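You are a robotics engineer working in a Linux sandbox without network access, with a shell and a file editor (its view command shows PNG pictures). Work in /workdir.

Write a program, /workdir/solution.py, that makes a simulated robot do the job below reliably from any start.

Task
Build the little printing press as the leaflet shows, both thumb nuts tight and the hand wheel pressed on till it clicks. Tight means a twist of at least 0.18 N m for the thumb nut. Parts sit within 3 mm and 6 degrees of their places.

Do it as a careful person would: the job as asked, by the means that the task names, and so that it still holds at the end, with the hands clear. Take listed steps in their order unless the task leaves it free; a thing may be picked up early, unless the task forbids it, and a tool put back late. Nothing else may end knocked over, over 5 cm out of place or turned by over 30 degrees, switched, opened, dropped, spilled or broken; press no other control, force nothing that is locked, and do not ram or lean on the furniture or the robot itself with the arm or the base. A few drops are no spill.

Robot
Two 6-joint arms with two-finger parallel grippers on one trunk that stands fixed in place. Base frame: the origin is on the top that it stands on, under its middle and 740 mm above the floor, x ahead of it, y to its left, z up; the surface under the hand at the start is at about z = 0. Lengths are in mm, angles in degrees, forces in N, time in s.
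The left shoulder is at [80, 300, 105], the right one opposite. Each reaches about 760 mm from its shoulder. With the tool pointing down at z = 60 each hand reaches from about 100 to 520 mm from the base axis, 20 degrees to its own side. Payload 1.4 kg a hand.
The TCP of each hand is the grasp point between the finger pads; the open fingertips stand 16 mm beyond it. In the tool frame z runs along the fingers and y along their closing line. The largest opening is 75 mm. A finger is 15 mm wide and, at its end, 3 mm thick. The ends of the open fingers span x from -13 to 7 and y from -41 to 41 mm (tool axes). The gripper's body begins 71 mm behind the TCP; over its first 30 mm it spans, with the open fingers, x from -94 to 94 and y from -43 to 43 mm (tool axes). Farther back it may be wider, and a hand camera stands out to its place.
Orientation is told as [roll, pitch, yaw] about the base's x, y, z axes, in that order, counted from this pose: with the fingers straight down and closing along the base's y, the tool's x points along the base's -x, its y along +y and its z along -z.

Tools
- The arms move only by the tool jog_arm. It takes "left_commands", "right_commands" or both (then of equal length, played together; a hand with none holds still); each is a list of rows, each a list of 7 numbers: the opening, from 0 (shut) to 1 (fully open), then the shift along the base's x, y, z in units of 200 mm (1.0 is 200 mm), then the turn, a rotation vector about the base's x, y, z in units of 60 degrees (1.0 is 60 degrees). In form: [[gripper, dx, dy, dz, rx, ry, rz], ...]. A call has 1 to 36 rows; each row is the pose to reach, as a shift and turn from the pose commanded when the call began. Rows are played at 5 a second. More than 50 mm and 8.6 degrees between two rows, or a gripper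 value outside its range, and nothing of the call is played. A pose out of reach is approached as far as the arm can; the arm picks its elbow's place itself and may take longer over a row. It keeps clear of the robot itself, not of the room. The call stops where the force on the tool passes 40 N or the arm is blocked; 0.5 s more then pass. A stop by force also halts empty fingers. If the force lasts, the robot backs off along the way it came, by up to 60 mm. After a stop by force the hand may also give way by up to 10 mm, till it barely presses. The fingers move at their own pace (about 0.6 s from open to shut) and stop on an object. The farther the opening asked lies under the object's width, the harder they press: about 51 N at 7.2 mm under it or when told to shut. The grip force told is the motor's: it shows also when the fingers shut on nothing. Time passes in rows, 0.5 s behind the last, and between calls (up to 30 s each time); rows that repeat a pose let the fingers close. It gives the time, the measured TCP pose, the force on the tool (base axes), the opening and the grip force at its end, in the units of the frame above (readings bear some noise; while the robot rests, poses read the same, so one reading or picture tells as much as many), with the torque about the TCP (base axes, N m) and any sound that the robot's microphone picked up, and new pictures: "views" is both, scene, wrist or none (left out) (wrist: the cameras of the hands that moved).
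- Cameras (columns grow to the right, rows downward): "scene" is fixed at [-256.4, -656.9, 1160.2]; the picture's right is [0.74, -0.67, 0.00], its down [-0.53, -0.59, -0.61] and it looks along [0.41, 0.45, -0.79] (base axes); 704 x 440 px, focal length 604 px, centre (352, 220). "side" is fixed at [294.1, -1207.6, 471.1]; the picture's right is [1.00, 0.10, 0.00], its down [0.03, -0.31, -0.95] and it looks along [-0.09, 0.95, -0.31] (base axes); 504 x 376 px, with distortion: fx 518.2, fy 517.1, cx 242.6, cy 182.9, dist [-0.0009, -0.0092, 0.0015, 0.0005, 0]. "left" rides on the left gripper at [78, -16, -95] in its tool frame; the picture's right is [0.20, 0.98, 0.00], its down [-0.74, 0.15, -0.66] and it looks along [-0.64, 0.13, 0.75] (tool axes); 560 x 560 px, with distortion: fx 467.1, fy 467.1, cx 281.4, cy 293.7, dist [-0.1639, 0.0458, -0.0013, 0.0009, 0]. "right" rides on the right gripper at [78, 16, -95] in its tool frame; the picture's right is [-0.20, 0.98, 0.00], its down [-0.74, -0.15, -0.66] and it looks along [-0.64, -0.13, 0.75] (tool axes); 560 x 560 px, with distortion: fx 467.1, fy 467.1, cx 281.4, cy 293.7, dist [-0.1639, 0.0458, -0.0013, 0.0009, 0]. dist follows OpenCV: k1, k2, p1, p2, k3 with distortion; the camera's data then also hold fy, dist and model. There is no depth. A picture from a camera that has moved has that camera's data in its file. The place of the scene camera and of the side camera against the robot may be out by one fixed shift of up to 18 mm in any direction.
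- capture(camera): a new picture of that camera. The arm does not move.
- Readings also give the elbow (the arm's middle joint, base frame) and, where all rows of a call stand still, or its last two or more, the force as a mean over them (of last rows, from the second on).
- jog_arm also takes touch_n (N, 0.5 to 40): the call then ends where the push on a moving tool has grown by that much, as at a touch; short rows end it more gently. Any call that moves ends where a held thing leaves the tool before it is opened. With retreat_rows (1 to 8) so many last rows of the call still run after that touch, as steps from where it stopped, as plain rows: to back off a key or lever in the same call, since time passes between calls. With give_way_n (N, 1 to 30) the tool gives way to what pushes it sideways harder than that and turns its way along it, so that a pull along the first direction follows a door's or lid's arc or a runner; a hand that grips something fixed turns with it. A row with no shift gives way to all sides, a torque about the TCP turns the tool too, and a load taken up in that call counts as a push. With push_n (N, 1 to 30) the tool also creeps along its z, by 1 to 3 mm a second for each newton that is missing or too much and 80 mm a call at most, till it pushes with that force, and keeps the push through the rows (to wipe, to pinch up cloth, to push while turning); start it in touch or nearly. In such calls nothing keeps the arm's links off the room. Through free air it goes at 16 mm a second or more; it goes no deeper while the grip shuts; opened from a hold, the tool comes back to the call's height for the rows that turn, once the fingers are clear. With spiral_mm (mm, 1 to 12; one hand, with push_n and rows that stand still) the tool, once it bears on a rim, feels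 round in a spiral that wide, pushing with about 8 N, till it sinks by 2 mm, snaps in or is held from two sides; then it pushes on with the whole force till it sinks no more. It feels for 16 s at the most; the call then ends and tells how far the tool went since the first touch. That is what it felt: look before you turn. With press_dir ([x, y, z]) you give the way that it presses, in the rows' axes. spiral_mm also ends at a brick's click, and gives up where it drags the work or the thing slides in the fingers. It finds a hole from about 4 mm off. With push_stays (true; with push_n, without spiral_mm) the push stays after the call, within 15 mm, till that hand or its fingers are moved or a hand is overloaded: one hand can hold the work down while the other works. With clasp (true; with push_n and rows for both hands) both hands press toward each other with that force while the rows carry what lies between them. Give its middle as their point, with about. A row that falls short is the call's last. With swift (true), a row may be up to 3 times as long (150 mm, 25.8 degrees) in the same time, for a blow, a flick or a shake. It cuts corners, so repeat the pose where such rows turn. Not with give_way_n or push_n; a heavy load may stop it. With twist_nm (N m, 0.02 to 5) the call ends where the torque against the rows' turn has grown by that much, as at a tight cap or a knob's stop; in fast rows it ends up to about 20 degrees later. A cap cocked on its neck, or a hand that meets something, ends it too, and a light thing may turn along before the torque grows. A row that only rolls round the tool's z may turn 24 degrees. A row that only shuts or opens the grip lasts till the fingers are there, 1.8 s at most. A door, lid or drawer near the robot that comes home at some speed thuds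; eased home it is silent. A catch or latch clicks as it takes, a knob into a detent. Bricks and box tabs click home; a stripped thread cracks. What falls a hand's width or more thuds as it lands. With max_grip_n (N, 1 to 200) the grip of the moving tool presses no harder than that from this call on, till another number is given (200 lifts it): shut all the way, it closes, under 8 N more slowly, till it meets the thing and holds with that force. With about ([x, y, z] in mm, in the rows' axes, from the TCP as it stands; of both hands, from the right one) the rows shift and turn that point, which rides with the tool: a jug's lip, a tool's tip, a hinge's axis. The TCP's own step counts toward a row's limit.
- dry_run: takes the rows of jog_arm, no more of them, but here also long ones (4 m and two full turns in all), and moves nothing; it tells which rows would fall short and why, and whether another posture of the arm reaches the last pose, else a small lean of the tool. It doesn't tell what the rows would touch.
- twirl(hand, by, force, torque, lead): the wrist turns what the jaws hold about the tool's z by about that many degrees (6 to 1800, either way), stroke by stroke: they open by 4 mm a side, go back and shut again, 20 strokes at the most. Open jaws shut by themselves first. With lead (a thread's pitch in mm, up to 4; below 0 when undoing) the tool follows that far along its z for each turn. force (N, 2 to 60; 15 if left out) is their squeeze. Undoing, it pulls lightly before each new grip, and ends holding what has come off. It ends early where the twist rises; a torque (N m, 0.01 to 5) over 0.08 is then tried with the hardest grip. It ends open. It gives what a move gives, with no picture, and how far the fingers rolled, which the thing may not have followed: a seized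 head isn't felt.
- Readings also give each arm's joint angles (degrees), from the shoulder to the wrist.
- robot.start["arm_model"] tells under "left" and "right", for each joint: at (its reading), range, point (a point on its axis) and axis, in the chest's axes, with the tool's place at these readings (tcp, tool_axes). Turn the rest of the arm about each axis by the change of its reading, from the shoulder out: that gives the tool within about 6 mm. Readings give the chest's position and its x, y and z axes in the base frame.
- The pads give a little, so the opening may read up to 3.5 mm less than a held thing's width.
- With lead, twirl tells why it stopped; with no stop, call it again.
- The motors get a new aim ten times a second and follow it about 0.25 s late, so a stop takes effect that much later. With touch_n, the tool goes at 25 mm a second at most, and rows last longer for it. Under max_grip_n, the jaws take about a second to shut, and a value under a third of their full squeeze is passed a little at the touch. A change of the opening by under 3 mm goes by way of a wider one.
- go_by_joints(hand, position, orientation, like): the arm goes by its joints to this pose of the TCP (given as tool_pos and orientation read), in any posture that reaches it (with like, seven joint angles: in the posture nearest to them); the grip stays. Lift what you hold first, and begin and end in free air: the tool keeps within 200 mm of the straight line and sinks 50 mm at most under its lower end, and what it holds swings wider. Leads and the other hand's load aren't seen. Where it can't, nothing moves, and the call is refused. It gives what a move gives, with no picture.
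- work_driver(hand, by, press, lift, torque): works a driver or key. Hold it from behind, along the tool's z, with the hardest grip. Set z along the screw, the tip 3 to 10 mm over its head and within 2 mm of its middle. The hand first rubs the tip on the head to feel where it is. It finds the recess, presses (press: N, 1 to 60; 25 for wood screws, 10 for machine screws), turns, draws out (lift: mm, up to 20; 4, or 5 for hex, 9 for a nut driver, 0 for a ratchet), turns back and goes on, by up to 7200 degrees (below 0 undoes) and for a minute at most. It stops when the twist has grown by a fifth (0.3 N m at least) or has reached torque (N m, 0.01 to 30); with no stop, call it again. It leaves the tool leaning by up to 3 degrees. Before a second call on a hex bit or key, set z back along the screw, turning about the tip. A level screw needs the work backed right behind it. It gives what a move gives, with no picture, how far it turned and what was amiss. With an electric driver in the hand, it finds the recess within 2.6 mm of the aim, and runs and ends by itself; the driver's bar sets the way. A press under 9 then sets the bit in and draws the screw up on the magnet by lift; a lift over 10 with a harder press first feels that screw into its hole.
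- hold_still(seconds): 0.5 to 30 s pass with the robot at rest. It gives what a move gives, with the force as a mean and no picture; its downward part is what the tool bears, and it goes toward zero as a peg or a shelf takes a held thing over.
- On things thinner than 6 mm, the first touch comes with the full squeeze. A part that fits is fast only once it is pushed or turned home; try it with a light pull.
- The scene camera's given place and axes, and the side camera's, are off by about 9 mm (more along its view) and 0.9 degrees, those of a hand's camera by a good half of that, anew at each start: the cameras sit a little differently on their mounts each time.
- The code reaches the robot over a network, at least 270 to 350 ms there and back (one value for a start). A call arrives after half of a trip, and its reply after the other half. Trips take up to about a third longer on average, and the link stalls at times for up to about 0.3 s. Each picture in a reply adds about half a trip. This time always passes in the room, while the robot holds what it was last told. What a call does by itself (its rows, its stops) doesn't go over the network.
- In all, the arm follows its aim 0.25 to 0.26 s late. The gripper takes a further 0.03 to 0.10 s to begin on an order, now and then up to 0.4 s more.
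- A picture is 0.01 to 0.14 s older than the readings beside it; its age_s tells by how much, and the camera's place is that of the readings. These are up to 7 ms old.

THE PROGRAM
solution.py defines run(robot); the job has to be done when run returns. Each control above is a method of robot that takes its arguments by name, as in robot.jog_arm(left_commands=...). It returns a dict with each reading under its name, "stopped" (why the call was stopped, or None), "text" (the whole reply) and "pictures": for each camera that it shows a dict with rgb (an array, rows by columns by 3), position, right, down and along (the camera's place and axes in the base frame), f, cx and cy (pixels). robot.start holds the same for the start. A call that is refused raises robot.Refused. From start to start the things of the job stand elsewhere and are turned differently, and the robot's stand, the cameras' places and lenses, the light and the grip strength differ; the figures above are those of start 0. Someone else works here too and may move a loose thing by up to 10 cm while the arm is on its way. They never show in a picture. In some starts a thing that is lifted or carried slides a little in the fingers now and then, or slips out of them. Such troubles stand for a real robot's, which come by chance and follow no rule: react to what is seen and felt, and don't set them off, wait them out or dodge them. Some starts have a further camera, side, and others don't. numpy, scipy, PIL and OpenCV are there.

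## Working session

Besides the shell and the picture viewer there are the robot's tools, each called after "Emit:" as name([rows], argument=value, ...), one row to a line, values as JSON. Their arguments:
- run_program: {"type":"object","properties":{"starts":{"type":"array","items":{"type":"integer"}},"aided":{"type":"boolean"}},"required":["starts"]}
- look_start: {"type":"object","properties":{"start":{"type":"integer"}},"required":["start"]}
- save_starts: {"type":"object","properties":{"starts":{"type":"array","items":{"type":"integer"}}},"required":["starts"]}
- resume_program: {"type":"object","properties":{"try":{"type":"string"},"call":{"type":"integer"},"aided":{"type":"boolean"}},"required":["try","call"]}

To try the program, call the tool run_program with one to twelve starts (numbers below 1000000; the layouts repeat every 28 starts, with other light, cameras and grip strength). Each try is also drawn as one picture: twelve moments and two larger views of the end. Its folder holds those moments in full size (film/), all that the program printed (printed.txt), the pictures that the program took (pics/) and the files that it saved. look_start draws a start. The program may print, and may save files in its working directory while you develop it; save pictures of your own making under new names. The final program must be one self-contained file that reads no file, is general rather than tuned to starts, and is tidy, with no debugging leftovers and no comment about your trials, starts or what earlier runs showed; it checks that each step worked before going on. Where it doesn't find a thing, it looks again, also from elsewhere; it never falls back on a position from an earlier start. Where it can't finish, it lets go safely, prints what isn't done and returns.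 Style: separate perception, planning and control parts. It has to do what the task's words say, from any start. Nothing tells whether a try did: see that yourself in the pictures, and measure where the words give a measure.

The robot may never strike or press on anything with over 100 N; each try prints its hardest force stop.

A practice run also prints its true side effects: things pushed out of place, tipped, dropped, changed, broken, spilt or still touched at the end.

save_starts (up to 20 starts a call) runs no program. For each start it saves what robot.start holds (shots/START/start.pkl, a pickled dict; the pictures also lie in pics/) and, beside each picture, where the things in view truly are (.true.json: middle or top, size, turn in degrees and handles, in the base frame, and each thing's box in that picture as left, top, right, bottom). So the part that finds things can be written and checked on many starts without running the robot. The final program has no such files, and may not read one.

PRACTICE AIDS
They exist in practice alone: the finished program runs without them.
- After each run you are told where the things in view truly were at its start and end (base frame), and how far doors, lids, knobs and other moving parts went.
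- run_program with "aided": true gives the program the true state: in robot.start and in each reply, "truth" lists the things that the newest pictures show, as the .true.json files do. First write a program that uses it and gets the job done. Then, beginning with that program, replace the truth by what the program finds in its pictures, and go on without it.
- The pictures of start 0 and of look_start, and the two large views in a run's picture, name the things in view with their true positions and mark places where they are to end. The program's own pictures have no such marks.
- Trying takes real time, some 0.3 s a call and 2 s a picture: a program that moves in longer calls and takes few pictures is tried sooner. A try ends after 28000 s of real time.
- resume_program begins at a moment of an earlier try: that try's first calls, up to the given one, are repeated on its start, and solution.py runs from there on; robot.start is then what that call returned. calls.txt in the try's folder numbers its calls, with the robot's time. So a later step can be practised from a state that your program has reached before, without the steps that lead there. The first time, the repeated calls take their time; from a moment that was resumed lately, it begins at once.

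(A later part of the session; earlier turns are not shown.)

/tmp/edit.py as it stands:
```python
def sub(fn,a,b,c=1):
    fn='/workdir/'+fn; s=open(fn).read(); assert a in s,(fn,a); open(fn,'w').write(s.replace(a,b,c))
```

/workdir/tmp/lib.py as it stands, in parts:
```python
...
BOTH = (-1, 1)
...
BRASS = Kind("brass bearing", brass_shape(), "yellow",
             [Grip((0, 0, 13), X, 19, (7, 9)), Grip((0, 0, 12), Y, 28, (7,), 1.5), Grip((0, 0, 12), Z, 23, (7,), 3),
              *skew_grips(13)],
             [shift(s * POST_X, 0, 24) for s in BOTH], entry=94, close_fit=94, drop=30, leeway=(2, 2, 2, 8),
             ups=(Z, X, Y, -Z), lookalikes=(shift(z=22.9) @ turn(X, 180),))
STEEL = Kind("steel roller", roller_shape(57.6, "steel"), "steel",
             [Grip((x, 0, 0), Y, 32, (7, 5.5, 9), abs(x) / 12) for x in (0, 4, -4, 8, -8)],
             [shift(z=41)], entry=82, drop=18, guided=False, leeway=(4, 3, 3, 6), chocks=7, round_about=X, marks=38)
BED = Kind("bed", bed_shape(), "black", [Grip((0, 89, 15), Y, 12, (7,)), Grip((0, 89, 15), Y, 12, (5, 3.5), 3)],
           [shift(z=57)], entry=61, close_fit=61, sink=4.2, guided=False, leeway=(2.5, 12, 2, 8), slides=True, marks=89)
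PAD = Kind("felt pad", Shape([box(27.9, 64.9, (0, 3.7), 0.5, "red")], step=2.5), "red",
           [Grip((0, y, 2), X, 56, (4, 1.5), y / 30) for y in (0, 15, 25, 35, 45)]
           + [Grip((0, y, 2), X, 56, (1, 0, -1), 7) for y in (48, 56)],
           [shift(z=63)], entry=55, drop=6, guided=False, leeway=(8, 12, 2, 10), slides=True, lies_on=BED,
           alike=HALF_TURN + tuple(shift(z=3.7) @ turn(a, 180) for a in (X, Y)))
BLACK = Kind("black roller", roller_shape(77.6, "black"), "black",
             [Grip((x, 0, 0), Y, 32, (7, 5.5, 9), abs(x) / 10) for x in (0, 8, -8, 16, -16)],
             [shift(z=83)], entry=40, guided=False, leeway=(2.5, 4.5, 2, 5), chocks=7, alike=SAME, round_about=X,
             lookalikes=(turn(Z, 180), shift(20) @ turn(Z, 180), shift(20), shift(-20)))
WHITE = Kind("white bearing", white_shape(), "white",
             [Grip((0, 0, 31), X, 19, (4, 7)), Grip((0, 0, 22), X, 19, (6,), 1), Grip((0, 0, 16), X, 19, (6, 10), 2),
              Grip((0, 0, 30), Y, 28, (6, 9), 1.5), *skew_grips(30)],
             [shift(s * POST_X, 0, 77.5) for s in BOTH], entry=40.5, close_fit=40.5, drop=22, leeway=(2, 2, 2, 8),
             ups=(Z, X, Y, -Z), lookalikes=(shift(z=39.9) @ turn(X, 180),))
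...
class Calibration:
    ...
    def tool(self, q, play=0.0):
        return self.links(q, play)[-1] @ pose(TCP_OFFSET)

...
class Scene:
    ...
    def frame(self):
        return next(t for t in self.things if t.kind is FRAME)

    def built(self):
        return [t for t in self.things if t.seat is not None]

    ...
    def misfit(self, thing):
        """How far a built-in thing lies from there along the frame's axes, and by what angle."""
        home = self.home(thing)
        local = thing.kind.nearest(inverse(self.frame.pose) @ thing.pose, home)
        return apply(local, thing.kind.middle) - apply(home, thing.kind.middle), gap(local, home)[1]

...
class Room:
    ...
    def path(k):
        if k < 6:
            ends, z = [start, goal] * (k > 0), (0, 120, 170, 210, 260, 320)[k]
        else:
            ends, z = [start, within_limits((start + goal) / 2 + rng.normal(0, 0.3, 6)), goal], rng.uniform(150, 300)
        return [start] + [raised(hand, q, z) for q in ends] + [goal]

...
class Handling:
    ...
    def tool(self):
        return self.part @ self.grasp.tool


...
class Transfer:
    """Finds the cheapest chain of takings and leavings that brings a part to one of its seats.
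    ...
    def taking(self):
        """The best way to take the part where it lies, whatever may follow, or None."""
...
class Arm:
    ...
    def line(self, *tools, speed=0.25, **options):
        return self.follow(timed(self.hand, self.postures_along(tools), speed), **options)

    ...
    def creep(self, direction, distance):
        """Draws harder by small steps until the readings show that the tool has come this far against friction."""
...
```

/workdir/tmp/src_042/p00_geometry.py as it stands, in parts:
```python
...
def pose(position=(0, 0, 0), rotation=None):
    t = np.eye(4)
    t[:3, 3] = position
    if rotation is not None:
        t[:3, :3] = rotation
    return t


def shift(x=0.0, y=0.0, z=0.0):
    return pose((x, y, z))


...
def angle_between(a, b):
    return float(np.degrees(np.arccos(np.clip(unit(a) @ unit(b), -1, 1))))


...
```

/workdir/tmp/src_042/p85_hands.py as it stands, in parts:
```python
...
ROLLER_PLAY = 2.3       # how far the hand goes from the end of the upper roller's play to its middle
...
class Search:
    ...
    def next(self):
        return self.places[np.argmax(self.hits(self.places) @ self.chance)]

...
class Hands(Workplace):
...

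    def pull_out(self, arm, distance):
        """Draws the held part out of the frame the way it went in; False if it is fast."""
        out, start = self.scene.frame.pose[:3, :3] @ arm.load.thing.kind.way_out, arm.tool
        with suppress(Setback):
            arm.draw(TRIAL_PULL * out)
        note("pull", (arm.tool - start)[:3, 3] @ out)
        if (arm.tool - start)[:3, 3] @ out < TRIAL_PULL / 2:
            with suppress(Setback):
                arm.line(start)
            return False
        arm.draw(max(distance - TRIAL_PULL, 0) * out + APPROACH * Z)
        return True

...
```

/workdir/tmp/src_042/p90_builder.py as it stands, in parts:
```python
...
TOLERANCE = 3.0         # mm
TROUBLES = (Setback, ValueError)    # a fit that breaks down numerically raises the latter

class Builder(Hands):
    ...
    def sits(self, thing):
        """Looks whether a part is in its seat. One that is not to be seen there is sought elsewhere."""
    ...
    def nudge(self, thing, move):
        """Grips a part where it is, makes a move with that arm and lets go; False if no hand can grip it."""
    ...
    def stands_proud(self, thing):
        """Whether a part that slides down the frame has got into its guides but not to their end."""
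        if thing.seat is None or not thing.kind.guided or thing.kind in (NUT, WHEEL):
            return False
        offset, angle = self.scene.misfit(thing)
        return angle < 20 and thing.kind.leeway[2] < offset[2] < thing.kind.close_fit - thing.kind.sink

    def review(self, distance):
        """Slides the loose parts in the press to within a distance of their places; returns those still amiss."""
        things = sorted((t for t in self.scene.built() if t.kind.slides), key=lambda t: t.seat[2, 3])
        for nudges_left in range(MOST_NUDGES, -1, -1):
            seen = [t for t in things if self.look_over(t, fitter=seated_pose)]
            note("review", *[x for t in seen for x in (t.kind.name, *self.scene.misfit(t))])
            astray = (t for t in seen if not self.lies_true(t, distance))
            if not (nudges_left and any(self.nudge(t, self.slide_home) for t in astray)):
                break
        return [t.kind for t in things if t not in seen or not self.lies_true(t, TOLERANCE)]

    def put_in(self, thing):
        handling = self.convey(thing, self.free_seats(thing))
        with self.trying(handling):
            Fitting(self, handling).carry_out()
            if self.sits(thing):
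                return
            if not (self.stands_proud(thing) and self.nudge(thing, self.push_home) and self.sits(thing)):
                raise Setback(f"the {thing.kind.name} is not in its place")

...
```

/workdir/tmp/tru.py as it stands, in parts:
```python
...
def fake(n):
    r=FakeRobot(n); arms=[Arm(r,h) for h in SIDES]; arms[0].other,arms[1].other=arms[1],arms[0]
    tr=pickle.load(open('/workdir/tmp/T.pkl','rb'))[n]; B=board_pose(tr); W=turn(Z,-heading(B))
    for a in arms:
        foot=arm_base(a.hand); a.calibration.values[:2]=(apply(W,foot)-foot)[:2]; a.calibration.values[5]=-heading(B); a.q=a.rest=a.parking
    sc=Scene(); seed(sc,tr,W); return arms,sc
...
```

```bash
cd /workdir && sed -n '/^class Arm:/,/^class Workplace/p' solution.py; sed -n '/^class Hands/,/def close_on/p' solution.py
```

```text
class Arm:
    """Moves one arm in world coordinates and takes its pictures.

    The joints are soft, so the arm tells apart where it is (q), where it is meant to be (rest)
    and what the motors were told (sent), which is rest with a bias against friction and load.
    """

    def __init__(self, robot, hand):
        self.robot, self.hand, self.other, self.load = robot, hand, None, None
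        self.calibration = Calibration(hand, camera_mount(robot.start, hand))
        self.q = self.rest = self.sent = backward(hand, read_pose(robot.start, hand))
        self.bias, self.play, self.grip = np.zeros(6), np.zeros(6), 1.0
        self.parking = np.radians([20 * SIDES[hand], -35, 105, 70, 0, 0])
        self.lens, self.heard = Picture(robot.start["pictures"][hand]), []
        self.lens.block(finger_pieces(read_pose(robot.start, hand), MAX_OPENING), 8)
        self.read(robot.start)

    @property
    def tool(self):
        return self.calibration.tool(self.q, self.play)

    @property
    def aim(self):
        return self.calibration.tool(self.rest)

    @property
    def foot(self):
        return self.calibration.base @ pose(arm_base(self.hand))

    @property
    def parked(self):
        return np.abs(self.q - self.parking).max() < 0.1

    @property
    def holding(self):
        return self.load is not None and self.opening > 2

    @property
    def clicked(self):
        return any("snap" in sound or "click" in sound for sound in self.heard)

    @property
    def carried(self):
        return self.load and (self.load.thing.kind.shape, self.load.pose)

    def read(self, reply):
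        q = backward(self.hand, read_pose(reply, self.hand))
        self.q, self.play = q, np.clip(self.play + (q - self.q) / JOINT_PLAY, -1, 1)
        self.opening = reply[self.hand + "_opening"]

    def jog(self, rows, **options):
        reply = self.robot.jog_arm(**{self.hand + "_commands": rows}, **options)
        self.read(reply)
        self.other.read(reply)
        self.heard += [reply["heard"]] if "heard" in reply else []
        return reply

    def follow(self, postures, grips=None, **options):
        """Plays one row for each posture; False if a twist that was asked for ended it."""
        postures, grips = list(postures), list(grips or [self.grip] * len(postures))
        while postures:
            origin, rows = forward(self.hand, self.sent), []
            while postures and len(rows) < ROWS_PER_CALL and (not rows or np.linalg.norm(rows[-1][4:]) < 2.6):
                self.rest, self.grip = postures.pop(0), grips.pop(0)
                self.sent = within_limits(self.rest + self.bias, 0.2)
                rows.append([self.grip, *(difference(origin, forward(self.hand, self.sent)) / ROW_UNITS).tolist()])
            try:
                reply = self.jog(rows, **options)
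            except self.robot.Refused as refusal:
                self.sent = backward(self.hand, origin)
                self.rest = self.sent - self.bias
                raise Setback(f"the {self.hand} arm's move was refused: {refusal}")
            trouble = reply["stopped"] or next((key for key in reply if "out of reach" in key), None)
            if trouble:
                if "out of reach" in trouble and joint_margin(self.q) < 0:
                    self.unjam(reply[self.hand + "_joint angles"])
                self.rest = self.sent = self.q      # after a stop the robot commands about the pose that it measures
                if "twist_nm" in options and "torque" in trouble:
                    return False
                self.bias = np.zeros(6)
                raise Setback(f"the {self.hand} arm stopped: {trouble}")
        return True

    def unjam(self, joint_angles):
        """Brings back a joint that a knock has pushed past its end, from where no row can be played."""
        tool = shift(z=8) @ forward(self.hand, within_limits(self.q, 2.0))
        angles = Rotation.from_matrix(tool[:3, :3] @ TOOL_DOWN).as_euler("xyz", degrees=True)
        with suppress(self.robot.Refused):
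            self.read(self.robot.go_by_joints(hand=self.hand, position=tool[:3, 3].tolist(),
                                              orientation=angles.tolist(), like=list(joint_angles)))

    def travel(self, path, speed=1.0):
        """Follows a path through free air. An empty hand that ends far off shows what the motors were truly told."""
        if not self.load:
            self.rest, self.bias = self.sent, np.zeros(6)
        self.follow(timed(self.hand, [self.rest, *path[1:]], speed))
        distance, angle = gap(self.tool, self.aim)
        if not self.load and (distance > 5.5 or angle > 1.0):
            self.rest = self.sent = self.sent + 0.6 * (self.q - self.sent)

    def postures_along(self, tools):
        """Postures on straight lines from the present aim through these tool poses."""
        path, before = [self.rest], self.aim
        for tool in tools:
            distance, angle = gap(before, tool)
            count = int((distance + 2 * angle) / 10) + 1
            path += [self.calibration.joints(between(before, tool, k / count)) for k in range(1, count + 1)]
            before = tool
        if np.isnan(path).any():
            raise Setback(f"the {self.hand} arm is too short for a move")
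        return [self.rest] + [within_limits(q, 0.3) for q in path[1:]]

    def line(self, *tools, speed=0.25, **options):
        return self.follow(timed(self.hand, self.postures_along(tools), speed), **options)

    def draw(self, way):
        """Moves straight on from where the tool is, as far as the arm reaches; the tool leans if it has to."""
        postures = [within_reach(self, pose(way * share) @ self.tool) for share in (0.25, 0.5, 0.75, 1)]
        self.line(self.tool, *[self.calibration.tool(q) for q in postures if not np.isnan(q).any()])

    def creep(self, direction, distance):
        """Draws harder by small steps until the readings show that the tool has come this far against friction."""
        start = self.tool
        for _ in range(12):
            short = distance - (self.tool - start)[:3, 3] @ direction
            if short < 0.3:
                break
            self.line(pose(np.clip(short, 1.0, 2.0) * direction) @ self.aim, speed=0.1)

    def compliance(self, point, direction):
        """How far a point of the tool gives way to each newton along a direction."""
        give = self.push(point, direction)
        return 1000 * float(give @ (STIFFNESS * give))

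    def miss(self, point):
        return apply(self.aim, point) - apply(self.tool, point)

    def change_bias(self, bias, rows):
        change, self.bias = bias - self.bias, bias
        self.follow([self.rest - change * share for share in np.linspace(1, 0, rows + 1)[1:]])

    def settle(self, tolerance=0.8, point=(0, 0, 10), run_up=None):
        """Corrects the pose until the readings show a point of the tool within the tolerance, unless it is held up.

        With a run-up, each correction comes in from that side, so that friction holds the joints as it will further on.
        """
        old_bias, first = self.bias, self.miss(point)
        gain, last = 0.85, first
        for _ in range(4):
            miss = self.miss(point)
            distance = np.linalg.norm(miss)
            if distance < tolerance and gap(self.tool, self.aim)[1] < max(0.6, tolerance):
                return
            gain, last = 0.6 if distance < 2.5 or miss @ last < 0 else gain, miss
            bias = np.clip(self.bias + gain * (self.rest - self.q), -MOST_BIAS, MOST_BIAS)
            if run_up is None:
                self.change_bias(bias, 1 + min(int(distance / 2), 3))
            else:
                self.bias = bias
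                self.line(pose(run_up) @ self.aim, self.aim)
        if self.miss(point) @ first > np.linalg.norm(first) * max(3.5, 0.7 * np.linalg.norm(first)):
            self.change_bias(old_bias, 4)

    def push(self, point, force):
        """The change of the joints' aims that makes a point of the tool press with a force."""
        return thrust(self.calibration.links(self.rest), apply(self.aim, point), force)

    def press(self, tool, point, force, speed=0.1):
        """Moves straight to a pose and presses on from there with a force at a point of the tool."""
        straight = self.postures_along([tool])
        self.follow(timed(self.hand, straight + [straight[-1] + self.push(point, force)], speed))

    def set_opening(self, opening):
        self.grip = float(np.clip(opening / MAX_OPENING, 0, 1))
        for _ in range(2):
            if not self.jog([[self.grip, 0, 0, 0, 0, 0, 0]] * 3)["stopped"]:
                return
            self.rest, self.sent, self.bias = self.q, self.q, np.zeros(6)

    def capture(self):
        """A picture placed by the readings alone, with the hand's own fingers and load blocked out."""
        picture = Picture(self.robot.capture(camera=self.hand)["pictures"][self.hand])
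        picture.pose = self.tool @ self.calibration.mount
        picture.held = finger_pieces(np.eye(4), self.opening) + ([self.carried] if self.load else [])
        picture.block([(shape, self.tool @ t) for shape, t in picture.held], 8)
        picture.q, picture.play, picture.other_q = self.q, self.play, self.other.q
        picture.sighting = self.calibration.sight(picture, self.q, self.play)
        self.place(picture)
        return picture

    def look(self):
        """A picture placed by the readings and the grid."""
        picture = self.capture()
        if picture.sighting is not None:
            self.calibration.learn(picture.sighting)
        self.place(picture)
        return picture

    def place(self, picture):
        picture.pose = self.calibration.best_pose(picture.q, picture.play, picture.sighting)
        picture.tool = picture.pose @ inverse(self.calibration.mount)
        own = arm_pieces(self, picture.q)
        body = own[:2] + own[-1:] + arm_pieces(self.other, picture.other_q) + [(MAST, self.calibration.base)]
        picture.robot = ([(shape, picture.tool @ t, 1.0) for shape, t in picture.held]
                         + [(shape, t, 0.0) for shape, t in body if picture.meets(shape, t)])
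        picture.occluders, picture.grey = picture.robot, self.lens.grey


# =============================================================================
# CONTROL: going about and looking
# =============================================================================

TALLEST_PART = 150.0
WORK_AREA = np.array([[20.0, -440.0], [590.0, 690.0]])
LOW_SPACE = (block((-200, 900), 1200, (0, TALLEST_PART)), np.eye(4))
UNSEEN = [(block((500, 900), 1200, (0, 900)), np.eye(4)), (block(900, (560, 900), (0, 900)), np.eye(4))]


class Workplace:
class Hands(Workplace):
    """Single handlings of parts. Each is checked; a failed one ends in free air and raises Setback."""

    def __init__(self, robot):
        super().__init__(robot)
        self.failures = []

    @contextmanager
    def trying(self, handling):
        """Notes the tool's pose in a handling that ends in a setback, so that others are preferred from then on."""
        try:
            yield
        except Setback:
            self.failures.append(handling.tool)
            raise

    def as_read(self, arm, picture, t):
        """A pose seen in a picture that was just taken, as the arm's readings have it."""
        return arm.tool @ inverse(picture.tool) @ t

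    def sight_frame(self, arm, picture):
        fit = frame_as_seen(self.scene, picture)
        if fit.support > ENOUGH_OF_FRAME and fit.score < 0.3:
            raise Setback("the frame is no longer where it was")
        return self.as_read(arm, picture, fit.pose)

    def sight_thing(self, arm, picture, thing):
        """A lying thing's pose as the readings have it. Little shows of one in the press, so the frame tells it."""
        if thing.seat is not None:
            return self.sight_frame(arm, picture) @ inverse(self.scene.frame.pose) @ thing.pose
        fit = fit_shape(thing.kind.shape, thing.pose, [picture], belief((1.2, 1.2, 0.4, 0.7, 0.7, 2)))
        if fit.support > 30 and fit.score < 0.35:
            raise Setback(f"the {thing.kind.name} is no longer where it was")
        return self.as_read(arm, picture, thing.kind.nearest(fit.pose, thing.pose))

    def see_load(self, arm, picture):
        """Measures how the held part sits in the fingers; one that cannot be made out counts as held askew."""
        load = arm.load
        kind, known = load.thing.kind, picture.tool @ load.anchors
        if not arm.holding:
            raise Setback(f"the {kind.name} has slipped out of the fingers")
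        if load.grasp.skew:
            return
        fit = held_pose(kind, known, picture)
        if abs(arm.opening - load.grasp.width + 1) > 4.5 or (fit.support > 30 and fit.score < 0.3):
            load.grasp = replace(load.grasp, skew=True)
        else:
            load.pose = inverse(picture.tool) @ kind.nearest(fit.pose, known[0])
            distance, angle = gap(load.pose @ pose(kind.middle), load.anchors[0] @ pose(kind.middle))
            if distance > 2.5 or angle > 4:
                load.anchors = [load.pose, load.anchors[-1]]

    def close_on(self, arm, tool, grasp):
```

```bash
cd /workdir && sed -n '/^class Thing/,/^# ====/p' solution.py | head -230; cat tmp/tru.py; sed -n 80,120p tmp/dev.py
```

```text
class Thing:
    """One part, where it was last seen, whether it is thought to lie there, and the seat that it was put in."""
    kind: Kind
    pose: np.ndarray
    lying: bool = True
    seat: np.ndarray = None

    @property
    def middle(self):
        return apply(self.pose, self.kind.middle)


class Scene:
    """The parts, the fixtures around them, the arms' feet, and the bounds of the space that the arms may use."""

    def __init__(self):
        self.things, self.fixtures, self.bounds, self.feet = [], [], [], []
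        self.rests, self.wood = [], np.zeros((0, 2))     # where parts lay on strips, and where bare strips show
        self.board = np.array([[-np.inf] * 2, [np.inf] * 2])

    @property
    def frame(self):
        return next(t for t in self.things if t.kind is FRAME)

    def built(self):
        return [t for t in self.things if t.seat is not None]

    def loose(self):
        return [t for t in self.things if t.seat is None and t.kind is not FRAME]

    def neighbours(self, thing):
        """The loose things near a thing, the nearest first."""
        others = [t for t in self.loose() if t.lying and t is not thing]
        gaps = [Obstacles([(thing.kind.shape, thing.pose)]).from_pieces([(t.kind.shape, t.pose)], 120) for t in others]
        return [others[k] for k in np.argsort(gaps) if gaps[k] < 100]

    def missing(self):
        return list((Counter(STOCK) - Counter(t.kind for t in self.things)).elements())

    def place(self, thing, t):
        """Notes a thing's new pose. The frame stands level, keeps its front and takes along what is built into it."""
        if thing.kind is FRAME:
            yaw = heading(thing.pose) + wrap(heading(t) - heading(thing.pose), 180)
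            t = shift(*apply(t, FRAME.middle)[:2], BOARD_TOP) @ turn(Z, yaw) @ shift(*-FRAME.middle[:2])
            for part in self.built():
                part.pose = t @ inverse(thing.pose) @ part.pose
            thing.pose = t
        else:
            thing.pose = thing.kind.nearest(t, thing.pose)

    def home(self, thing):
        """Where in the frame a built-in thing belongs; it follows a part that bears it half way."""
        return pose(sum((self.misfit(t)[0] * (0.5, 0.5, 0) for t in self.beneath(thing)), np.zeros(3))) @ thing.seat

    def misfit(self, thing):
        """How far a built-in thing lies from there along the frame's axes, and by what angle."""
        home = self.home(thing)
        local = thing.kind.nearest(inverse(self.frame.pose) @ thing.pose, home)
        return apply(local, thing.kind.middle) - apply(home, thing.kind.middle), gap(local, home)[1]

    def inside_board(self, points):
        """How far points lie within the board's edge (below 0 outside)."""
        xy = np.asarray(points)[..., :2]
        return np.minimum(xy - self.board[0], self.board[1] - xy).min(-1)

    def ground(self, points):
        return np.where(self.inside_board(points) > 0, BOARD_TOP, 0.0)

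    def beneath(self, thing):
        return [t for t in self.built() if thing.seat is not None and t.kind is thing.kind.lies_on]

    def floor_at(self, thing):
        """The level of the ground at a thing, or of its chocks, or a little over the bed if it lies in the press."""
        if thing.kind.slides and thing.seat is not None:
            return BOARD_TOP + PAD.seats[0][2, 3] + (0.8 if thing.kind is PAD else 2.5)
        resting = any(kind is thing.kind and gap(t, thing.pose)[0] < 10 for kind, t in self.rests)
        return self.ground(thing.middle) + resting * thing.kind.chocks

    def on_wood(self, points):
        return cKDTree(self.wood).query(points[..., :2])[0] < 4

    def cast_on(self, pictures, without=()):
        """Notes in each picture what may hide other things in it."""
        for picture in pictures:
            pieces = [(shape, t, 0.0) for shape, t in self.obstacles(without) if picture.meets(shape, t)]
            picture.occluders = picture.robot + pieces

    def obstacles(self, without=()):
        return self.fixtures + [(t.kind.shape, t.pose) for t in self.things if t.lying and t not in without]


# =============================================================================
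import sys,pickle,time; sys.path.insert(0,'/workdir/tmp')
from lib import *
np.set_printoptions(precision=2,suppress=True,linewidth=200)
NAMES={'press frame':FRAME,'brass lower bearing':BRASS,'white upper bearing':WHITE,'steel roller':STEEL,'black rubber roller':BLACK,'press bed':BED,'red felt pad':PAD,'teal top bridge':BRIDGE,'thumb nut':NUT,'red hand wheel':WHEEL}
OFF={FRAME:shift(z=-67),BRASS:shift(z=-11.6),WHITE:shift(z=-20),NUT:shift(z=-8),STEEL:turn(Z,90),BLACK:turn(Z,90)@shift(-10),BRIDGE:shift(z=-4),PAD:shift(z=-2),BED:shift(z=-11),WHEEL:turn(Z,-90)@shift(-12.5)}
def truth_things(tr,W=np.eye(4)):
    return [Thing(NAMES[t['name']],W@shift(*t['centre'])@turn(Z,t['yaw'])@OFF[NAMES[t['name']]]) for t in tr if t['name'] in NAMES]
def board_pose(tr):
    b=[t for t in tr if t['name']=='grey work board'][0]; return shift(*b['centre'][:2],0)@turn(Z,b['yaw']+90)
def seed(scene,tr,W):
    scene.things=truth_things(tr,W); B=W@board_pose(tr); c=B[:2,3]
    scene.board=np.array([c-(270,460),c+(270,460)])
    scene.fixtures=[(MAST,W),(LEAFLET,B@shift(66,0,6))]
    scene.rests=[(t.kind,t.pose) for t in scene.things if t.kind in (STEEL,BLACK,PAD,BRIDGE,WHEEL,BED)]
    scene.wood=np.array([apply(B,(x,y,0))[:2] for x in (-102,22) for y in range(325,400,4)])
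    wall=max(645,apply(board_pose(tr),[(-270,460,0),(270,460,0)])[:,1].max()+72); right=min([scene.board[0,1]-95]+[t.middle[1]-120 for t in scene.things])
    scene.bounds=[(block((-10,400),1200,(0,900)),shift(scene.board[1,0])),(block(900,(-15,400),(0,900)),W@shift(y=wall)),(block((130,900),(-600,0),(0,130)),shift(y=right))]
class FakeRobot:
    def __init__(s,n): s.start=pickle.load(open(f'/workdir/shots/{n}/start.pkl','rb'))
def fake(n):
    r=FakeRobot(n); arms=[Arm(r,h) for h in SIDES]; arms[0].other,arms[1].other=arms[1],arms[0]
    tr=pickle.load(open('/workdir/tmp/T.pkl','rb'))[n]; B=board_pose(tr); W=turn(Z,-heading(B))
    for a in arms:
        foot=arm_base(a.hand); a.calibration.values[:2]=(apply(W,foot)-foot)[:2]; a.calibration.values[5]=-heading(B); a.q=a.rest=a.parking
    sc=Scene(); seed(sc,tr,W); return arms,sc
def rel(h):
    t=h.tool; return f"{h.arm.hand[0]} tcp{t[:3,3].round()} lean{angle_between(t[:3,2],-Z):.0f} w{h.grasp.width} q{np.degrees(h.arm.calibration.joints(t)).round()} g{h.grasp.tool[:3,3].round()}"
    t=min(ts,key=lambda t:np.linalg.norm(t.middle-thing.middle))
    return np.r_[thing.middle-t.middle,gap(thing.kind.nearest(thing.pose,t.pose),t.pose)[1]].round(1)
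def seeded(b):
    b.W=truth_to_world(b.arms[0].calibration,R.start); n=int(os.getcwd().split('start')[-1])%28
    tr=pickle.load(open('/workdir/tmp/T.pkl','rb'))[n]; seed(b.scene,tr,b.W)
lib.note=lambda *a: say(' ',*[round(x,2) if isinstance(x,float) else x for x in a])
lib.describe=rel
lib.print=lambda *a: say('PRINT',*a)
def _sb(s,*a): say('  !!',*a)
Setback.__init__=_sb
def seat_err(b,th):
    f=[t for t in truth_things(R.truth) if t.kind is FRAME]; ts=[t for t in truth_things(R.truth) if t.kind is th.kind]
    if not f or not ts: return None
    return min(((apply(inverse(f[0].pose),t.middle)-apply(th.seat,th.kind.middle)).round(1) for t in ts),key=np.linalg.norm)
def relocate(b,th):
    for _ in range(3):
        if b.locate(th): return True
        ts=[t for t in truth_things(R.truth,b.W) if t.kind is th.kind]
        say('reseed'); 
        if ts: th.pose=min(ts,key=lambda t:np.linalg.norm(t.middle-th.middle)).pose
    return False
```

```bash
cd /workdir && export OMP_NUM_THREADS=1 && ls src && grep -n "def push_home" src/*.py && grep -n "def put_in" src/*.py && sed -n 1,30p solution.py && sed -n '/^def seated_pose/,/^def /p' solution.py && sed -n '/^def tie_together/,/^def /p' solution.py && sed -n '/^def camera_mount/,/^def /p' solution.py; sed -n '/^class Transfer/,/^def /p' solution.py | head -190; cat tmp/edit.py
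```

```text
p00_geometry.py
p10_kinematics.py
p15_shapes.py
p16_parts.py
p20_camera.py
p30_calibration.py
p40_fitting.py
p50_scene.py
p55_finding.py
p60_clearance.py
p62_survey.py
p65_grasps.py
p67_strokes.py
p70_arm.py
p80_eyes.py
p85_hands.py
p90_builder.py
src/p85_hands.py:149:    def push_home(self, arm, frame):
src/p90_builder.py:113:    def put_in(self, thing):
"""Builds the little printing press with a two-armed robot.

The file has three parts. PERCEPTION places each hand camera against the grid of
the work board and fits solid models of the parts to the pictures. PLANNING
chooses grasps, viewpoints and paths. CONTROL moves the arms and carries out the
leaflet's steps, checking each one. Lengths are in mm; poses are 4 x 4 matrices.
"""
import itertools
from collections import Counter
from contextlib import contextmanager, suppress
from copy import copy
from dataclasses import dataclass, field, replace
from functools import cached_property, lru_cache

import cv2
import numpy as np
from scipy import ndimage
from scipy.spatial import ConvexHull, cKDTree
from scipy.spatial.transform import Rotation

# =============================================================================
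# Geometry
# =============================================================================

X, Y, Z = np.eye(3)


def unit(v):
    v = np.asarray(v, float)
    return v / np.maximum(np.linalg.norm(v, axis=-1, keepdims=True), 1e-12)
def seated_pose(thing, scene, pictures):
    """The best fit of a thing in its seat or on the way there. The pictures are placed by the frame first."""
    fit = standing_pose(scene.frame, scene, pictures)
    if fit.score > FOUND and fit.support > MUCH_OF_FRAME:
        scene.place(scene.frame, fit.pose)
    kind, frame = thing.kind, scene.frame.pose
    for picture in pictures:
        picture.pose = frame @ inverse(frame_as_seen(scene, picture).pose) @ picture.pose

    def fit_at(expected, spread, enough=0.0):
        fit = fit_around(kind.shape, expected, pictures, belief(spread), enough)
        return replace(fit, score=fit.score * ramp(paint_match(kind, fit.pose, pictures), 0.15, 0.4))

    seat = frame @ thing.seat
    resting, loose = fit_at(seat, RESTING, 0.6), []
    for height in np.arange(0, kind.entry + 3, 5):
        if height < kind.leeway[2] or max(fit.score for fit in loose + [resting]) < SURELY_FOUND:
            loose.append(fit_at(frame @ pose(height * kind.way_out) @ thing.seat, [3] * 6, 0.6 * (height == 0)))
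    if max(fit.score for fit in loose + [resting]) < WELL_SEEN + 0.1:
        loose += [fit_at(t, [4] * 6) for t in strayed_poses(kind, thing.seat, frame, pictures)]
    best = max(loose, key=lambda fit: fit.score)
    if kind.slides and best.pose[2, 3] < seat[2, 3] + 1:
        best = fit_at(displaced(seat, difference(seat, best.pose) * (1, 1, 0, 0, 0, 1)), RESTING)
    best = best if best.score > resting.score + 0.04 else resting
    best = right_way_round(kind, best, pictures, 0.04) if best.score > FOUND else best
    return replace(best, score=best.score + 0.12 * ramp(paint_match(kind, best.pose, pictures), 0.7, 0.9))


def name_plate_evidence(frame, pictures):
def tie_together(left, right, start):
    """Shifts the right arm's world by whole squares so that both arms agree on it."""
    read = [read_pose(start, c.hand) for c in (left, right)]
    true = [c.tool(backward(c.hand, t))[:3, 3] for c, t in zip((left, right), read)]
    yaw = (left.values[5] + right.values[5]) / 2
    expected = true[0] + apply(turn(Z, yaw), read[1][:3, 3] - read[0][:3, 3])
    right.move_world(np.round((expected - true[1])[:2] / GRID_PITCH))


# =============================================================================
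# PERCEPTION: fitting solid models to the edges in pictures
# =============================================================================

@dataclass
class Outline:
    """The points of a model's edges that a picture should show."""
    points: np.ndarray
    pixels: np.ndarray
    normal: np.ndarray
    slopes: np.ndarray
    contour: np.ndarray


def outline(shape, t, picture, creases=True):
def camera_mount(start, hand):
    """The nominal pose of a hand's camera in its tool frame."""
    return inverse(read_pose(start, hand)) @ Picture(start["pictures"][hand]).pose


# =============================================================================
# Solid models
# =============================================================================

class Solid:
    """A convex piece with its face planes and its edges, each with the normals of its two faces."""

    def __init__(self, corners, bevel=0.0, paint=None):
        self.corners, self.bevel, self.paint = np.asarray(corners, float), bevel, paint
        hull = ConvexHull(self.corners)
        _, first, face = np.unique(hull.equations.round(4) + 0.0, axis=0, return_index=True, return_inverse=True)
        self.planes, face = hull.equations[first], face.ravel()
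        self.triangles = self.corners[hull.simplices]
        self.edges = [(*self.corners[np.delete(simplex, k)], self.planes[face[i], :3], self.planes[face[j], :3])
                      for i, simplex in enumerate(hull.simplices) for k, j in enumerate(hull.neighbors[i])
                      if face[i] < face[j]]

    def moved(self, t):
        return Solid(apply(t, self.corners), self.bevel, self.paint)


def box(x, y, z, bevel=0.0, paint=None):
class Transfer:
    """Finds the cheapest chain of takings and leavings that brings a part to one of its seats.

    A station is a resting pose of the part: 0 where it lies, 1 the seats, the others places
    where it can be set down to be taken anew. A hold is a grasp in one of the arms.
    With no seats given, the chain ends at one of those other places.
    """

    SOURCE, GOAL = 0, 1

    def __init__(self, arms, scene, thing, tables, failures=()):
        self.arms, self.scene, self.thing, self.kind, self.failures = arms, scene, thing, thing.kind, failures
        self.holder = next((arm for arm in arms if arm.load and arm.load.thing is thing), None)
        self.grasps = list(grasps_of(self.kind))
        if self.holder:
            self.grasps.append(replace(self.holder.load.grasp, tool=inverse(self.holder.load.pose)))
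        self.tools = np.array([g.tool for g in self.grasps])
        touched = [thing] + scene.beneath(thing)
        self.rooms = {arm: Room(arm, scene, touched, arm.other.parking) for arm in arms}
        self.others = Obstacles(scene.obstacles(touched))
        self.rows = {key: [] for key in ("station", "hold", "part", "take", "leave")}
        self.seats, self.tables, self.heights, self.checked, self.stations = tables, {}, {}, set(), 2
        if not self.holder:
            self.add_source(thing.pose)
        for table in tables:
            self.add_seat(table)

    def add(self, stations, grasps, parts, take, leave, moves):
        """Adds, for each arm, the rows that it reaches after the first move and, leaning a little, after the others."""
        tools = parts @ self.tools[grasps]
        first = len(self.rows["hold"])
        for k, arm in enumerate(self.arms):
            reach = [reach_cost(arm, move @ tools, MOST_LEAN * (move is not moves[0])) for move in moves]
            cost = awkwardness(tools) + np.max(reach, 0)
            keep = np.isfinite(cost)
            new = dict(station=stations, hold=grasps + k * len(self.grasps), part=parts,
                       take=cost + take + np.array([g.cost for g in self.grasps])[grasps], leave=cost + leave)
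            for key, values in new.items():
                old = self.rows[key]
                self.rows[key] = np.concatenate([old, values[keep]]) if len(old) else values[keep]
        return range(first, len(self.rows["hold"]))

    def pairs(self, parts, steepest):
        """The grasps and part poses with the fingers pointing down enough and closing nearly level."""
        tools = parts[:, None] @ self.tools
        p, g = np.nonzero((tools[..., 2, 2] < -np.cos(np.radians(steepest))) & (np.abs(tools[..., 2, 1]) < 0.5))
        return p, g, tools[p, g]

    def add_source(self, t, cost=0.0):
        parts = t @ self.kind.symmetries
        p, g, tools = self.pairs(parts, 60)
        keep = lowest_point(tools, 30) > self.scene.floor_at(self.thing) + self.kind.skim
        self.add(np.full(keep.sum(), self.SOURCE), g[keep], parts[p[keep]], cost, np.inf, [shift(), shift(z=15)])

    def add_tipped(self):
        """Grasps that meet a small part at a slant, so that the closing fingers have to tip it straight."""
        if self.kind.small and not self.holder and self.thing.seat is None:
            for axis, angle in itertools.product((X, Y, Z), (-22, -11, 11, 22)):
                tip = pose(self.kind.middle) @ turn(axis, angle) @ pose(-self.kind.middle)
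                self.add_source(self.thing.pose @ tip, 12 + abs(angle) / 3)

    def add_seat(self, table):
        out = self.scene.frame.pose[:3, :3] @ self.kind.way_out
        parts = self.scene.frame.pose @ table.seat @ self.kind.symmetries
        p, g, _ = self.pairs(parts, 95)
        p, g = (index[[not self.grasps[k].skew for k in g]] for index in (p, g))
        moves = [pose(out * self.kind.drop), pose(out * (self.kind.entry + HOVER))]
        if self.kind is NUT:
            moves += [moves[1] @ clockwise(parts[0], FIRST_STROKE * share) for share in (0.5, 1)]
        costs = np.array([self.grasps[k].cost_at_seat for k in g])
        for row in self.add(np.full(len(p), self.GOAL), g, parts[p], np.inf, costs, moves):
            self.tables[row] = table

    def add_relays(self):
        """Stations between the arms and before each of them, in each of the part's resting poses."""
        kind = self.kind
        upright = (self.thing.pose @ kind.symmetries)[:, 2, :3] @ kind.ups[0]
        turning = upright.max() < 0.8
        tilts = [np.eye(4)] + [turn(axis, 14 * s) for axis in (X, Y) for s in BOTH if turning or self.holder]
        for up in kind.ups if turning else kind.ups[:1]:
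            places = free_places(self.scene, self.thing, up)
            stations = self.stations + np.arange(len(places))
            self.stations += len(places)
            for k, tilt in enumerate(tilts):
                resting = tilt @ kind.standing(up)
                parts = shift(z=-apply(resting, kind.shape.corners)[:, 2].min()) @ resting @ kind.symmetries
                p, g, tools = self.pairs(parts, 45)
                spare, own = lowest_point(tools, 30) - kind.skim, g >= len(grasps_of(kind))
                keep = (np.abs(tools[:, 2, 1]) < 0.12 + 0.2 * own) & (spare > -FALL * (own | (not kind.small)))
                keep &= own | turning | (k == 0)
                if keep.any() and len(places):
                    p, g, spare = p[keep], g[keep], np.tile(spare[keep], len(places))
                    placed = shifted((places[:, None] @ parts[p]).reshape(-1, 4, 4), np.outer(np.maximum(-spare, 0), Z))
                    self.add(np.repeat(stations, len(p)), np.tile(g, len(places)), placed,
                             np.where(spare > 0.3, 0.0, np.inf) + (np.inf if k else 0.0),
                             2.0 * bool(k) + 0.3 * np.maximum(-spare, 0), [shift(z=8)])

    def add_drops(self):
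        """A station for a held part that is only to be got rid of: just above the ground, however it comes to lie."""
        if self.holder and not self.seats:
            turned = np.array([pose(rotation=r) @ self.holder.load.pose for r in tool_orientations()[:600:7]])
            lowest = np.minimum([apply(t, self.kind.shape.corners)[:, 2].min() for t in turned],
                                lowest_point(turned @ self.tools[-1], MAX_OPENING) - 1)
            turned = shifted(turned, -np.c_[[apply(t, self.kind.middle)[:2] for t in turned], lowest])
            places = np.unique(free_places(self.scene, self.thing, self.kind.ups[0])[:, :3, 3], axis=0)
            parts = np.reshape([shifted(turned, place) for place in places], (-1, 4, 4))
            self.add(np.full(len(parts), self.stations), np.full(len(parts), len(self.grasps) - 1), parts, np.inf,
                     DROP_COST, [shift(z=8)])
            self.stations += 1

    def handling(self, row):
        arm, grasp = divmod(self.rows["hold"][row], len(self.grasps))
        return Handling(self.arms[arm], self.grasps[grasp], self.rows["part"][row], self.tables.get(row),
                        self.heights.get(row, 0.0))

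    def approach(self, handling):
        """The opening with which to come to a lying part, and the clearance; a part held already is no obstacle."""
        part = Obstacles([(self.kind.shape, handling.part)] if handling.grasp in grasps_of(self.kind) else [])
        best = (MAX_OPENING, -FAR)
        for spare in (18, 12, 7):
            opening, least = min(handling.grasp.width + spare, MAX_OPENING), spare / 2
            for back in (0, 12, 25, BACK_OFF):
                pieces = hand_pieces(handling.tool @ shift(z=-back), opening)
                least = min(self.others.from_pieces(pieces, least), part.from_pieces(pieces, least) + 2)
            best = max(best, (opening, least), key=lambda option: option[1])
            if least > 4:
                break
        return best

    def failed(self, handling):
        """How often a handling like this one has failed."""
        return sum(distance < 8 and angle < 10 for distance, angle in (gap(handling.tool, t) for t in self.failures))

    def room_cost(self, handling, near, far, opening):
        """A cost for the arm's clearance with the tool at the part and where its way there begins."""
        arm = handling.arm
        if self.rooms[arm].clearance(within_reach(arm, near), opening, limit=12) <= 0.5:
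            return np.inf
        clearance = self.rooms[arm].clearance(within_reach(arm, far), opening, limit=12)
        return FAILURE_COST * self.failed(handling) + 24 / clearance - 2 if clearance > 3 else np.inf

    def seat_cost(self, row):
        """Where the arm has no room to go all the way, the part is to be let go higher up."""
        h, frame, kind = self.handling(row), self.scene.frame.pose, self.kind
        at_seat, out = (inverse(frame) @ h.tool, h.grasp.width), frame[:3, :3] @ kind.way_out
        cost = h.table.cost(*at_seat, held=h.grasp not in grasps_of(kind))
        if np.isfinite(cost):
            least, lined_up = h.table.release(*at_seat)[0], shifted(h.tool, (kind.entry + HOVER) * out)
            far, opening = shifted(lined_up, APPROACH * Z), h.grasp.width + LET_GO
            for short in np.linspace(0, kind.drop - least, 1 + int(max(kind.drop - least, 0) / 5)):
                extra = self.room_cost(h, shifted(h.tool, (least + short) * out), far, opening)
                if np.isfinite(extra):
                    self.heights[row] = (least + short) * (short > 0)
                    return cost + extra + np.sqrt(2 * short) + self.sideways_cost(h, lined_up, opening)
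        return np.inf

    def sideways_cost(self, handling, lined_up, opening):
        """For the wheel, which goes on from the side: a cost for scant room to line it up and to draw back from it."""
        arm, tools = handling.arm, [lined_up, handling.tool @ shift(z=-BACK_OFF / 2)] * (self.kind is WHEEL)
        return sum(0.6 * (5 - self.rooms[arm].clearance(within_reach(arm, t), opening, limit=5)) for t in tools)

    def extra_cost(self, row):
        """What a close look at the clearances adds to a row's cost."""
        if row in self.tables:
            return self.seat_cost(row)
        h = self.handling(row)
        opening, clearance = self.approach(h)
        if clearance < 1.5:
            return np.inf
        return 6 / clearance + self.room_cost(h, shifted(h.tool, 2.5 * Z), h.tool @ shift(z=-BACK_OFF), opening)

    def chain(self):
        """The rows of the cheapest chain by the costs as they stand."""
        r, holds = self.rows, len(self.arms) * len(self.grasps)
        if not len(r["hold"]):
            return None
        own = np.arange(holds) % len(self.grasps) >= len(grasps_of(self.kind))
        take = np.where(own[r["hold"]], np.inf, r["take"])
        lying, ends = np.full(self.stations, np.inf), np.arange(self.stations) >= self.GOAL
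        ends[2:] = not self.seats
        for _ in range(5 if self.stations > 2 else 1):
            onward = np.where(ends, 0.0, lying + RELAY_COST)
            leaving, held = r["leave"] + onward[r["station"]], np.full(holds, np.inf)
            np.minimum.at(held, r["hold"], leaving)
            taking = take + held[r["hold"]]
            np.minimum.at(lying, r["station"], taking)
        rows, station = [], self.SOURCE
        while not ends[station]:
            if self.holder and not rows:
                hold = (self.arms.index(self.holder) + 1) * len(self.grasps) - 1
def sub(fn,a,b,c=1):
    fn='/workdir/'+fn; s=open(fn).read(); assert a in s,(fn,a); open(fn,'w').write(s.replace(a,b,c))
```

```bash
cd /workdir && export OMP_NUM_THREADS=1 && sed -n 108,128p src/p90_builder.py && python3 - <<'E'
import sys; sys.path.insert(0,'tmp')
from edit import sub
sub('src/p85_hands.py','''    def pull_out(self, arm, distance):''','''    def draw_roller(self, side, arm, frame):
        """Takes up the weight of the gripped upper roller and draws it along its axis, away from one side."""
        arm.line(shift(z=3) @ arm.aim, speed=0.1)
        arm.creep(-side * frame[:3, 0], ROLLER_PLAY)

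    def pull_out(self, arm, distance):''')
sub('src/p90_builder.py','''    def review(self, distance):''','''    def help_down(self, thing):
        """Gets a part that stands proud into its seat. A white bearing may have come to stand on the roller's end."""
        if thing.kind is WHITE and self.stands_proud(thing) and self.scene.misfit(thing)[0][2] > ON_THE_ROLLER:
            roller = next(t for t in self.scene.built() if t.kind is BLACK)
            drawn = self.nudge(roller, partial(self.draw_roller, np.sign(thing.seat[0, 3])))
            roller.pose = self.scene.frame.pose @ roller.seat
            if drawn and self.sits(thing):
                return True
        return self.stands_proud(thing) and self.nudge(thing, self.push_home) and self.sits(thing)

    def review(self, distance):''')
sub('src/p90_builder.py','''            if self.sits(thing):
                return
            if not (self.stands_proud(thing) and self.nudge(thing, self.push_home) and self.sits(thing)):
''','''            if not (self.sits(thing) or self.help_down(thing)):
''')
sub('src/p90_builder.py','''TROUBLES =''','''ON_THE_ROLLER = 13.0    # a white bearing that stands this far above its seat has not reached the shaft
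TROUBLES =''')
sub('src/p00_geometry.py','cached_property, lru_cache','cached_property, lru_cache, partial')
E
python3 build.py && cat > tmp/s5.py <<'E'
from tru import *
import lib; lib.note=lambda *a:None
for n in range(int(sys.argv[1]),int(sys.argv[2])):
    out=[]
    for side in BOTH:
        arms,sc=fake(n); F=sc.frame.pose
        for kind in (BRASS,STEEL,BED,PAD,BLACK,WHITE):
            for t,seat in zip([t for t in sc.things if t.kind is kind],kind.seats):
                t.seat=seat; t.pose=F@seat
                if kind is WHITE and np.sign(seat[0,3])==side: t.pose=shift(z=19)@t.pose
                if kind is BLACK: t.pose=t.pose@shift(2.3*side); roller=t
        h=Transfer(arms,sc,roller,[]).taking()
        out.append(h and '%s lean%.0f g%s'%(h.arm.hand[0],angle_between(h.tool[:3,2],-Z),h.grasp.tool[:3,3].round()))
    print(n,out)
E
cd tmp; (python3 s5.py 0 14 > s5a.txt 2>&1 & python3 s5.py 14 28 > s5b.txt 2>&1; wait); cat s5a.txt s5b.txt
```

```text
            astray = (t for t in seen if not self.lies_true(t, distance))
            if not (nudges_left and any(self.nudge(t, self.slide_home) for t in astray)):
                break
        return [t.kind for t in things if t not in seen or not self.lies_true(t, TOLERANCE)]

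    def put_in(self, thing):
        handling = self.convey(thing, self.free_seats(thing))
        with self.trying(handling):
            Fitting(self, handling).carry_out()
            if self.sits(thing):
                return
            if not (self.stands_proud(thing) and self.nudge(thing, self.push_home) and self.sits(thing)):
                raise Setback(f"the {thing.kind.name} is not in its place")

    def attempt(self, thing):
        if thing.seat is None or not self.sits(thing):
            self.put_in(thing)
        if thing.kind.slides and not self.lies_true(thing, 0.5 * TOLERANCE):
            if thing.kind in self.review(0.5 * TOLERANCE):
                raise Setback(f"the {thing.kind.name} does not lie true")
        if thing.kind is NUT:
0 ['l lean15 g[ 4.  0. -8.]', 'l lean15 g[ 4.  0. -8.]']
1 ['l lean15 g[ 4.  0. -8.]', 'l lean15 g[ 4.  0. -8.]']
2 ['l lean15 g[ 4.  0. -8.]', 'l lean15 g[ 4.  0. -8.]']
3 ['l lean15 g[ 4.  0. -8.]', 'l lean15 g[ 4.  0. -8.]']
4 ['l lean15 g[-4.  0.  8.]', 'l lean15 g[-4.  0.  8.]']
5 ['l lean15 g[ 4.  0. -8.]', 'l lean15 g[ 4.  0. -8.]']
6 ['l lean15 g[ 4.  0. -8.]', 'l lean15 g[ 4.  0. -8.]']
7 ['l lean15 g[-4.  0.  8.]', 'l lean15 g[-4.  0.  8.]']
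8 ['l lean15 g[-4.  0.  8.]', 'l lean15 g[-4.  0.  8.]']
9 ['l lean15 g[-4.  0.  8.]', 'l lean15 g[-4.  0.  8.]']
10 ['l lean15 g[ 4.  0. -8.]', 'l lean15 g[ 4.  0. -8.]']
11 ['l lean15 g[-4.  0.  8.]', 'l lean15 g[-4.  0.  8.]']
12 ['l lean15 g[ 4.  0. -8.]', 'l lean15 g[ 4.  0. -8.]']
13 ['l lean15 g[ 4.  0. -8.]', 'l lean15 g[ 4.  0. -8.]']
14 ['l lean15 g[-4.  0.  8.]', 'l lean15 g[-4.  0.  8.]']
15 ['l lean15 g[ 4.  0. -8.]', 'l lean15 g[ 4.  0. -8.]']
16 ['l lean15 g[ 4.  0. -8.]', 'l lean15 g[ 4.  0. -8.]']
17 ['l lean15 g[-4.  0.  8.]', 'l lean15 g[-4.  0.  8.]']
18 ['l lean15 g[-4.  0.  8.]', 'l lean15 g[-4.  0.  8.]']
19 ['l lean15 g[-4.  0.  8.]', 'l lean15 g[-4.  0.  8.]']
20 ['l lean15 g[-4.  0.  8.]', 'l lean15 g[-4.  0.  8.]']
21 ['l lean15 g[-4.  0.  8.]', 'l lean15 g[-4.  0.  8.]']
22 ['l lean15 g[-4.  0.  8.]', 'l lean15 g[-4.  0.  8.]']
23 ['l lean15 g[-4.  0.  8.]', 'l lean23 g[-5.  0.  8.]']
24 ['l lean15 g[ 4.  0. -8.]', 'l lean15 g[ 4.  0. -8.]']
25 ['l lean15 g[ 4.  0. -8.]', 'l lean15 g[ 4.  0. -8.]']
26 ['l lean15 g[-4.  0.  8.]', 'l lean15 g[-4.  0.  8.]']
27 ['l lean15 g[ 4.  0. -8.]', 'l lean15 g[ 4.  0. -8.]']
```

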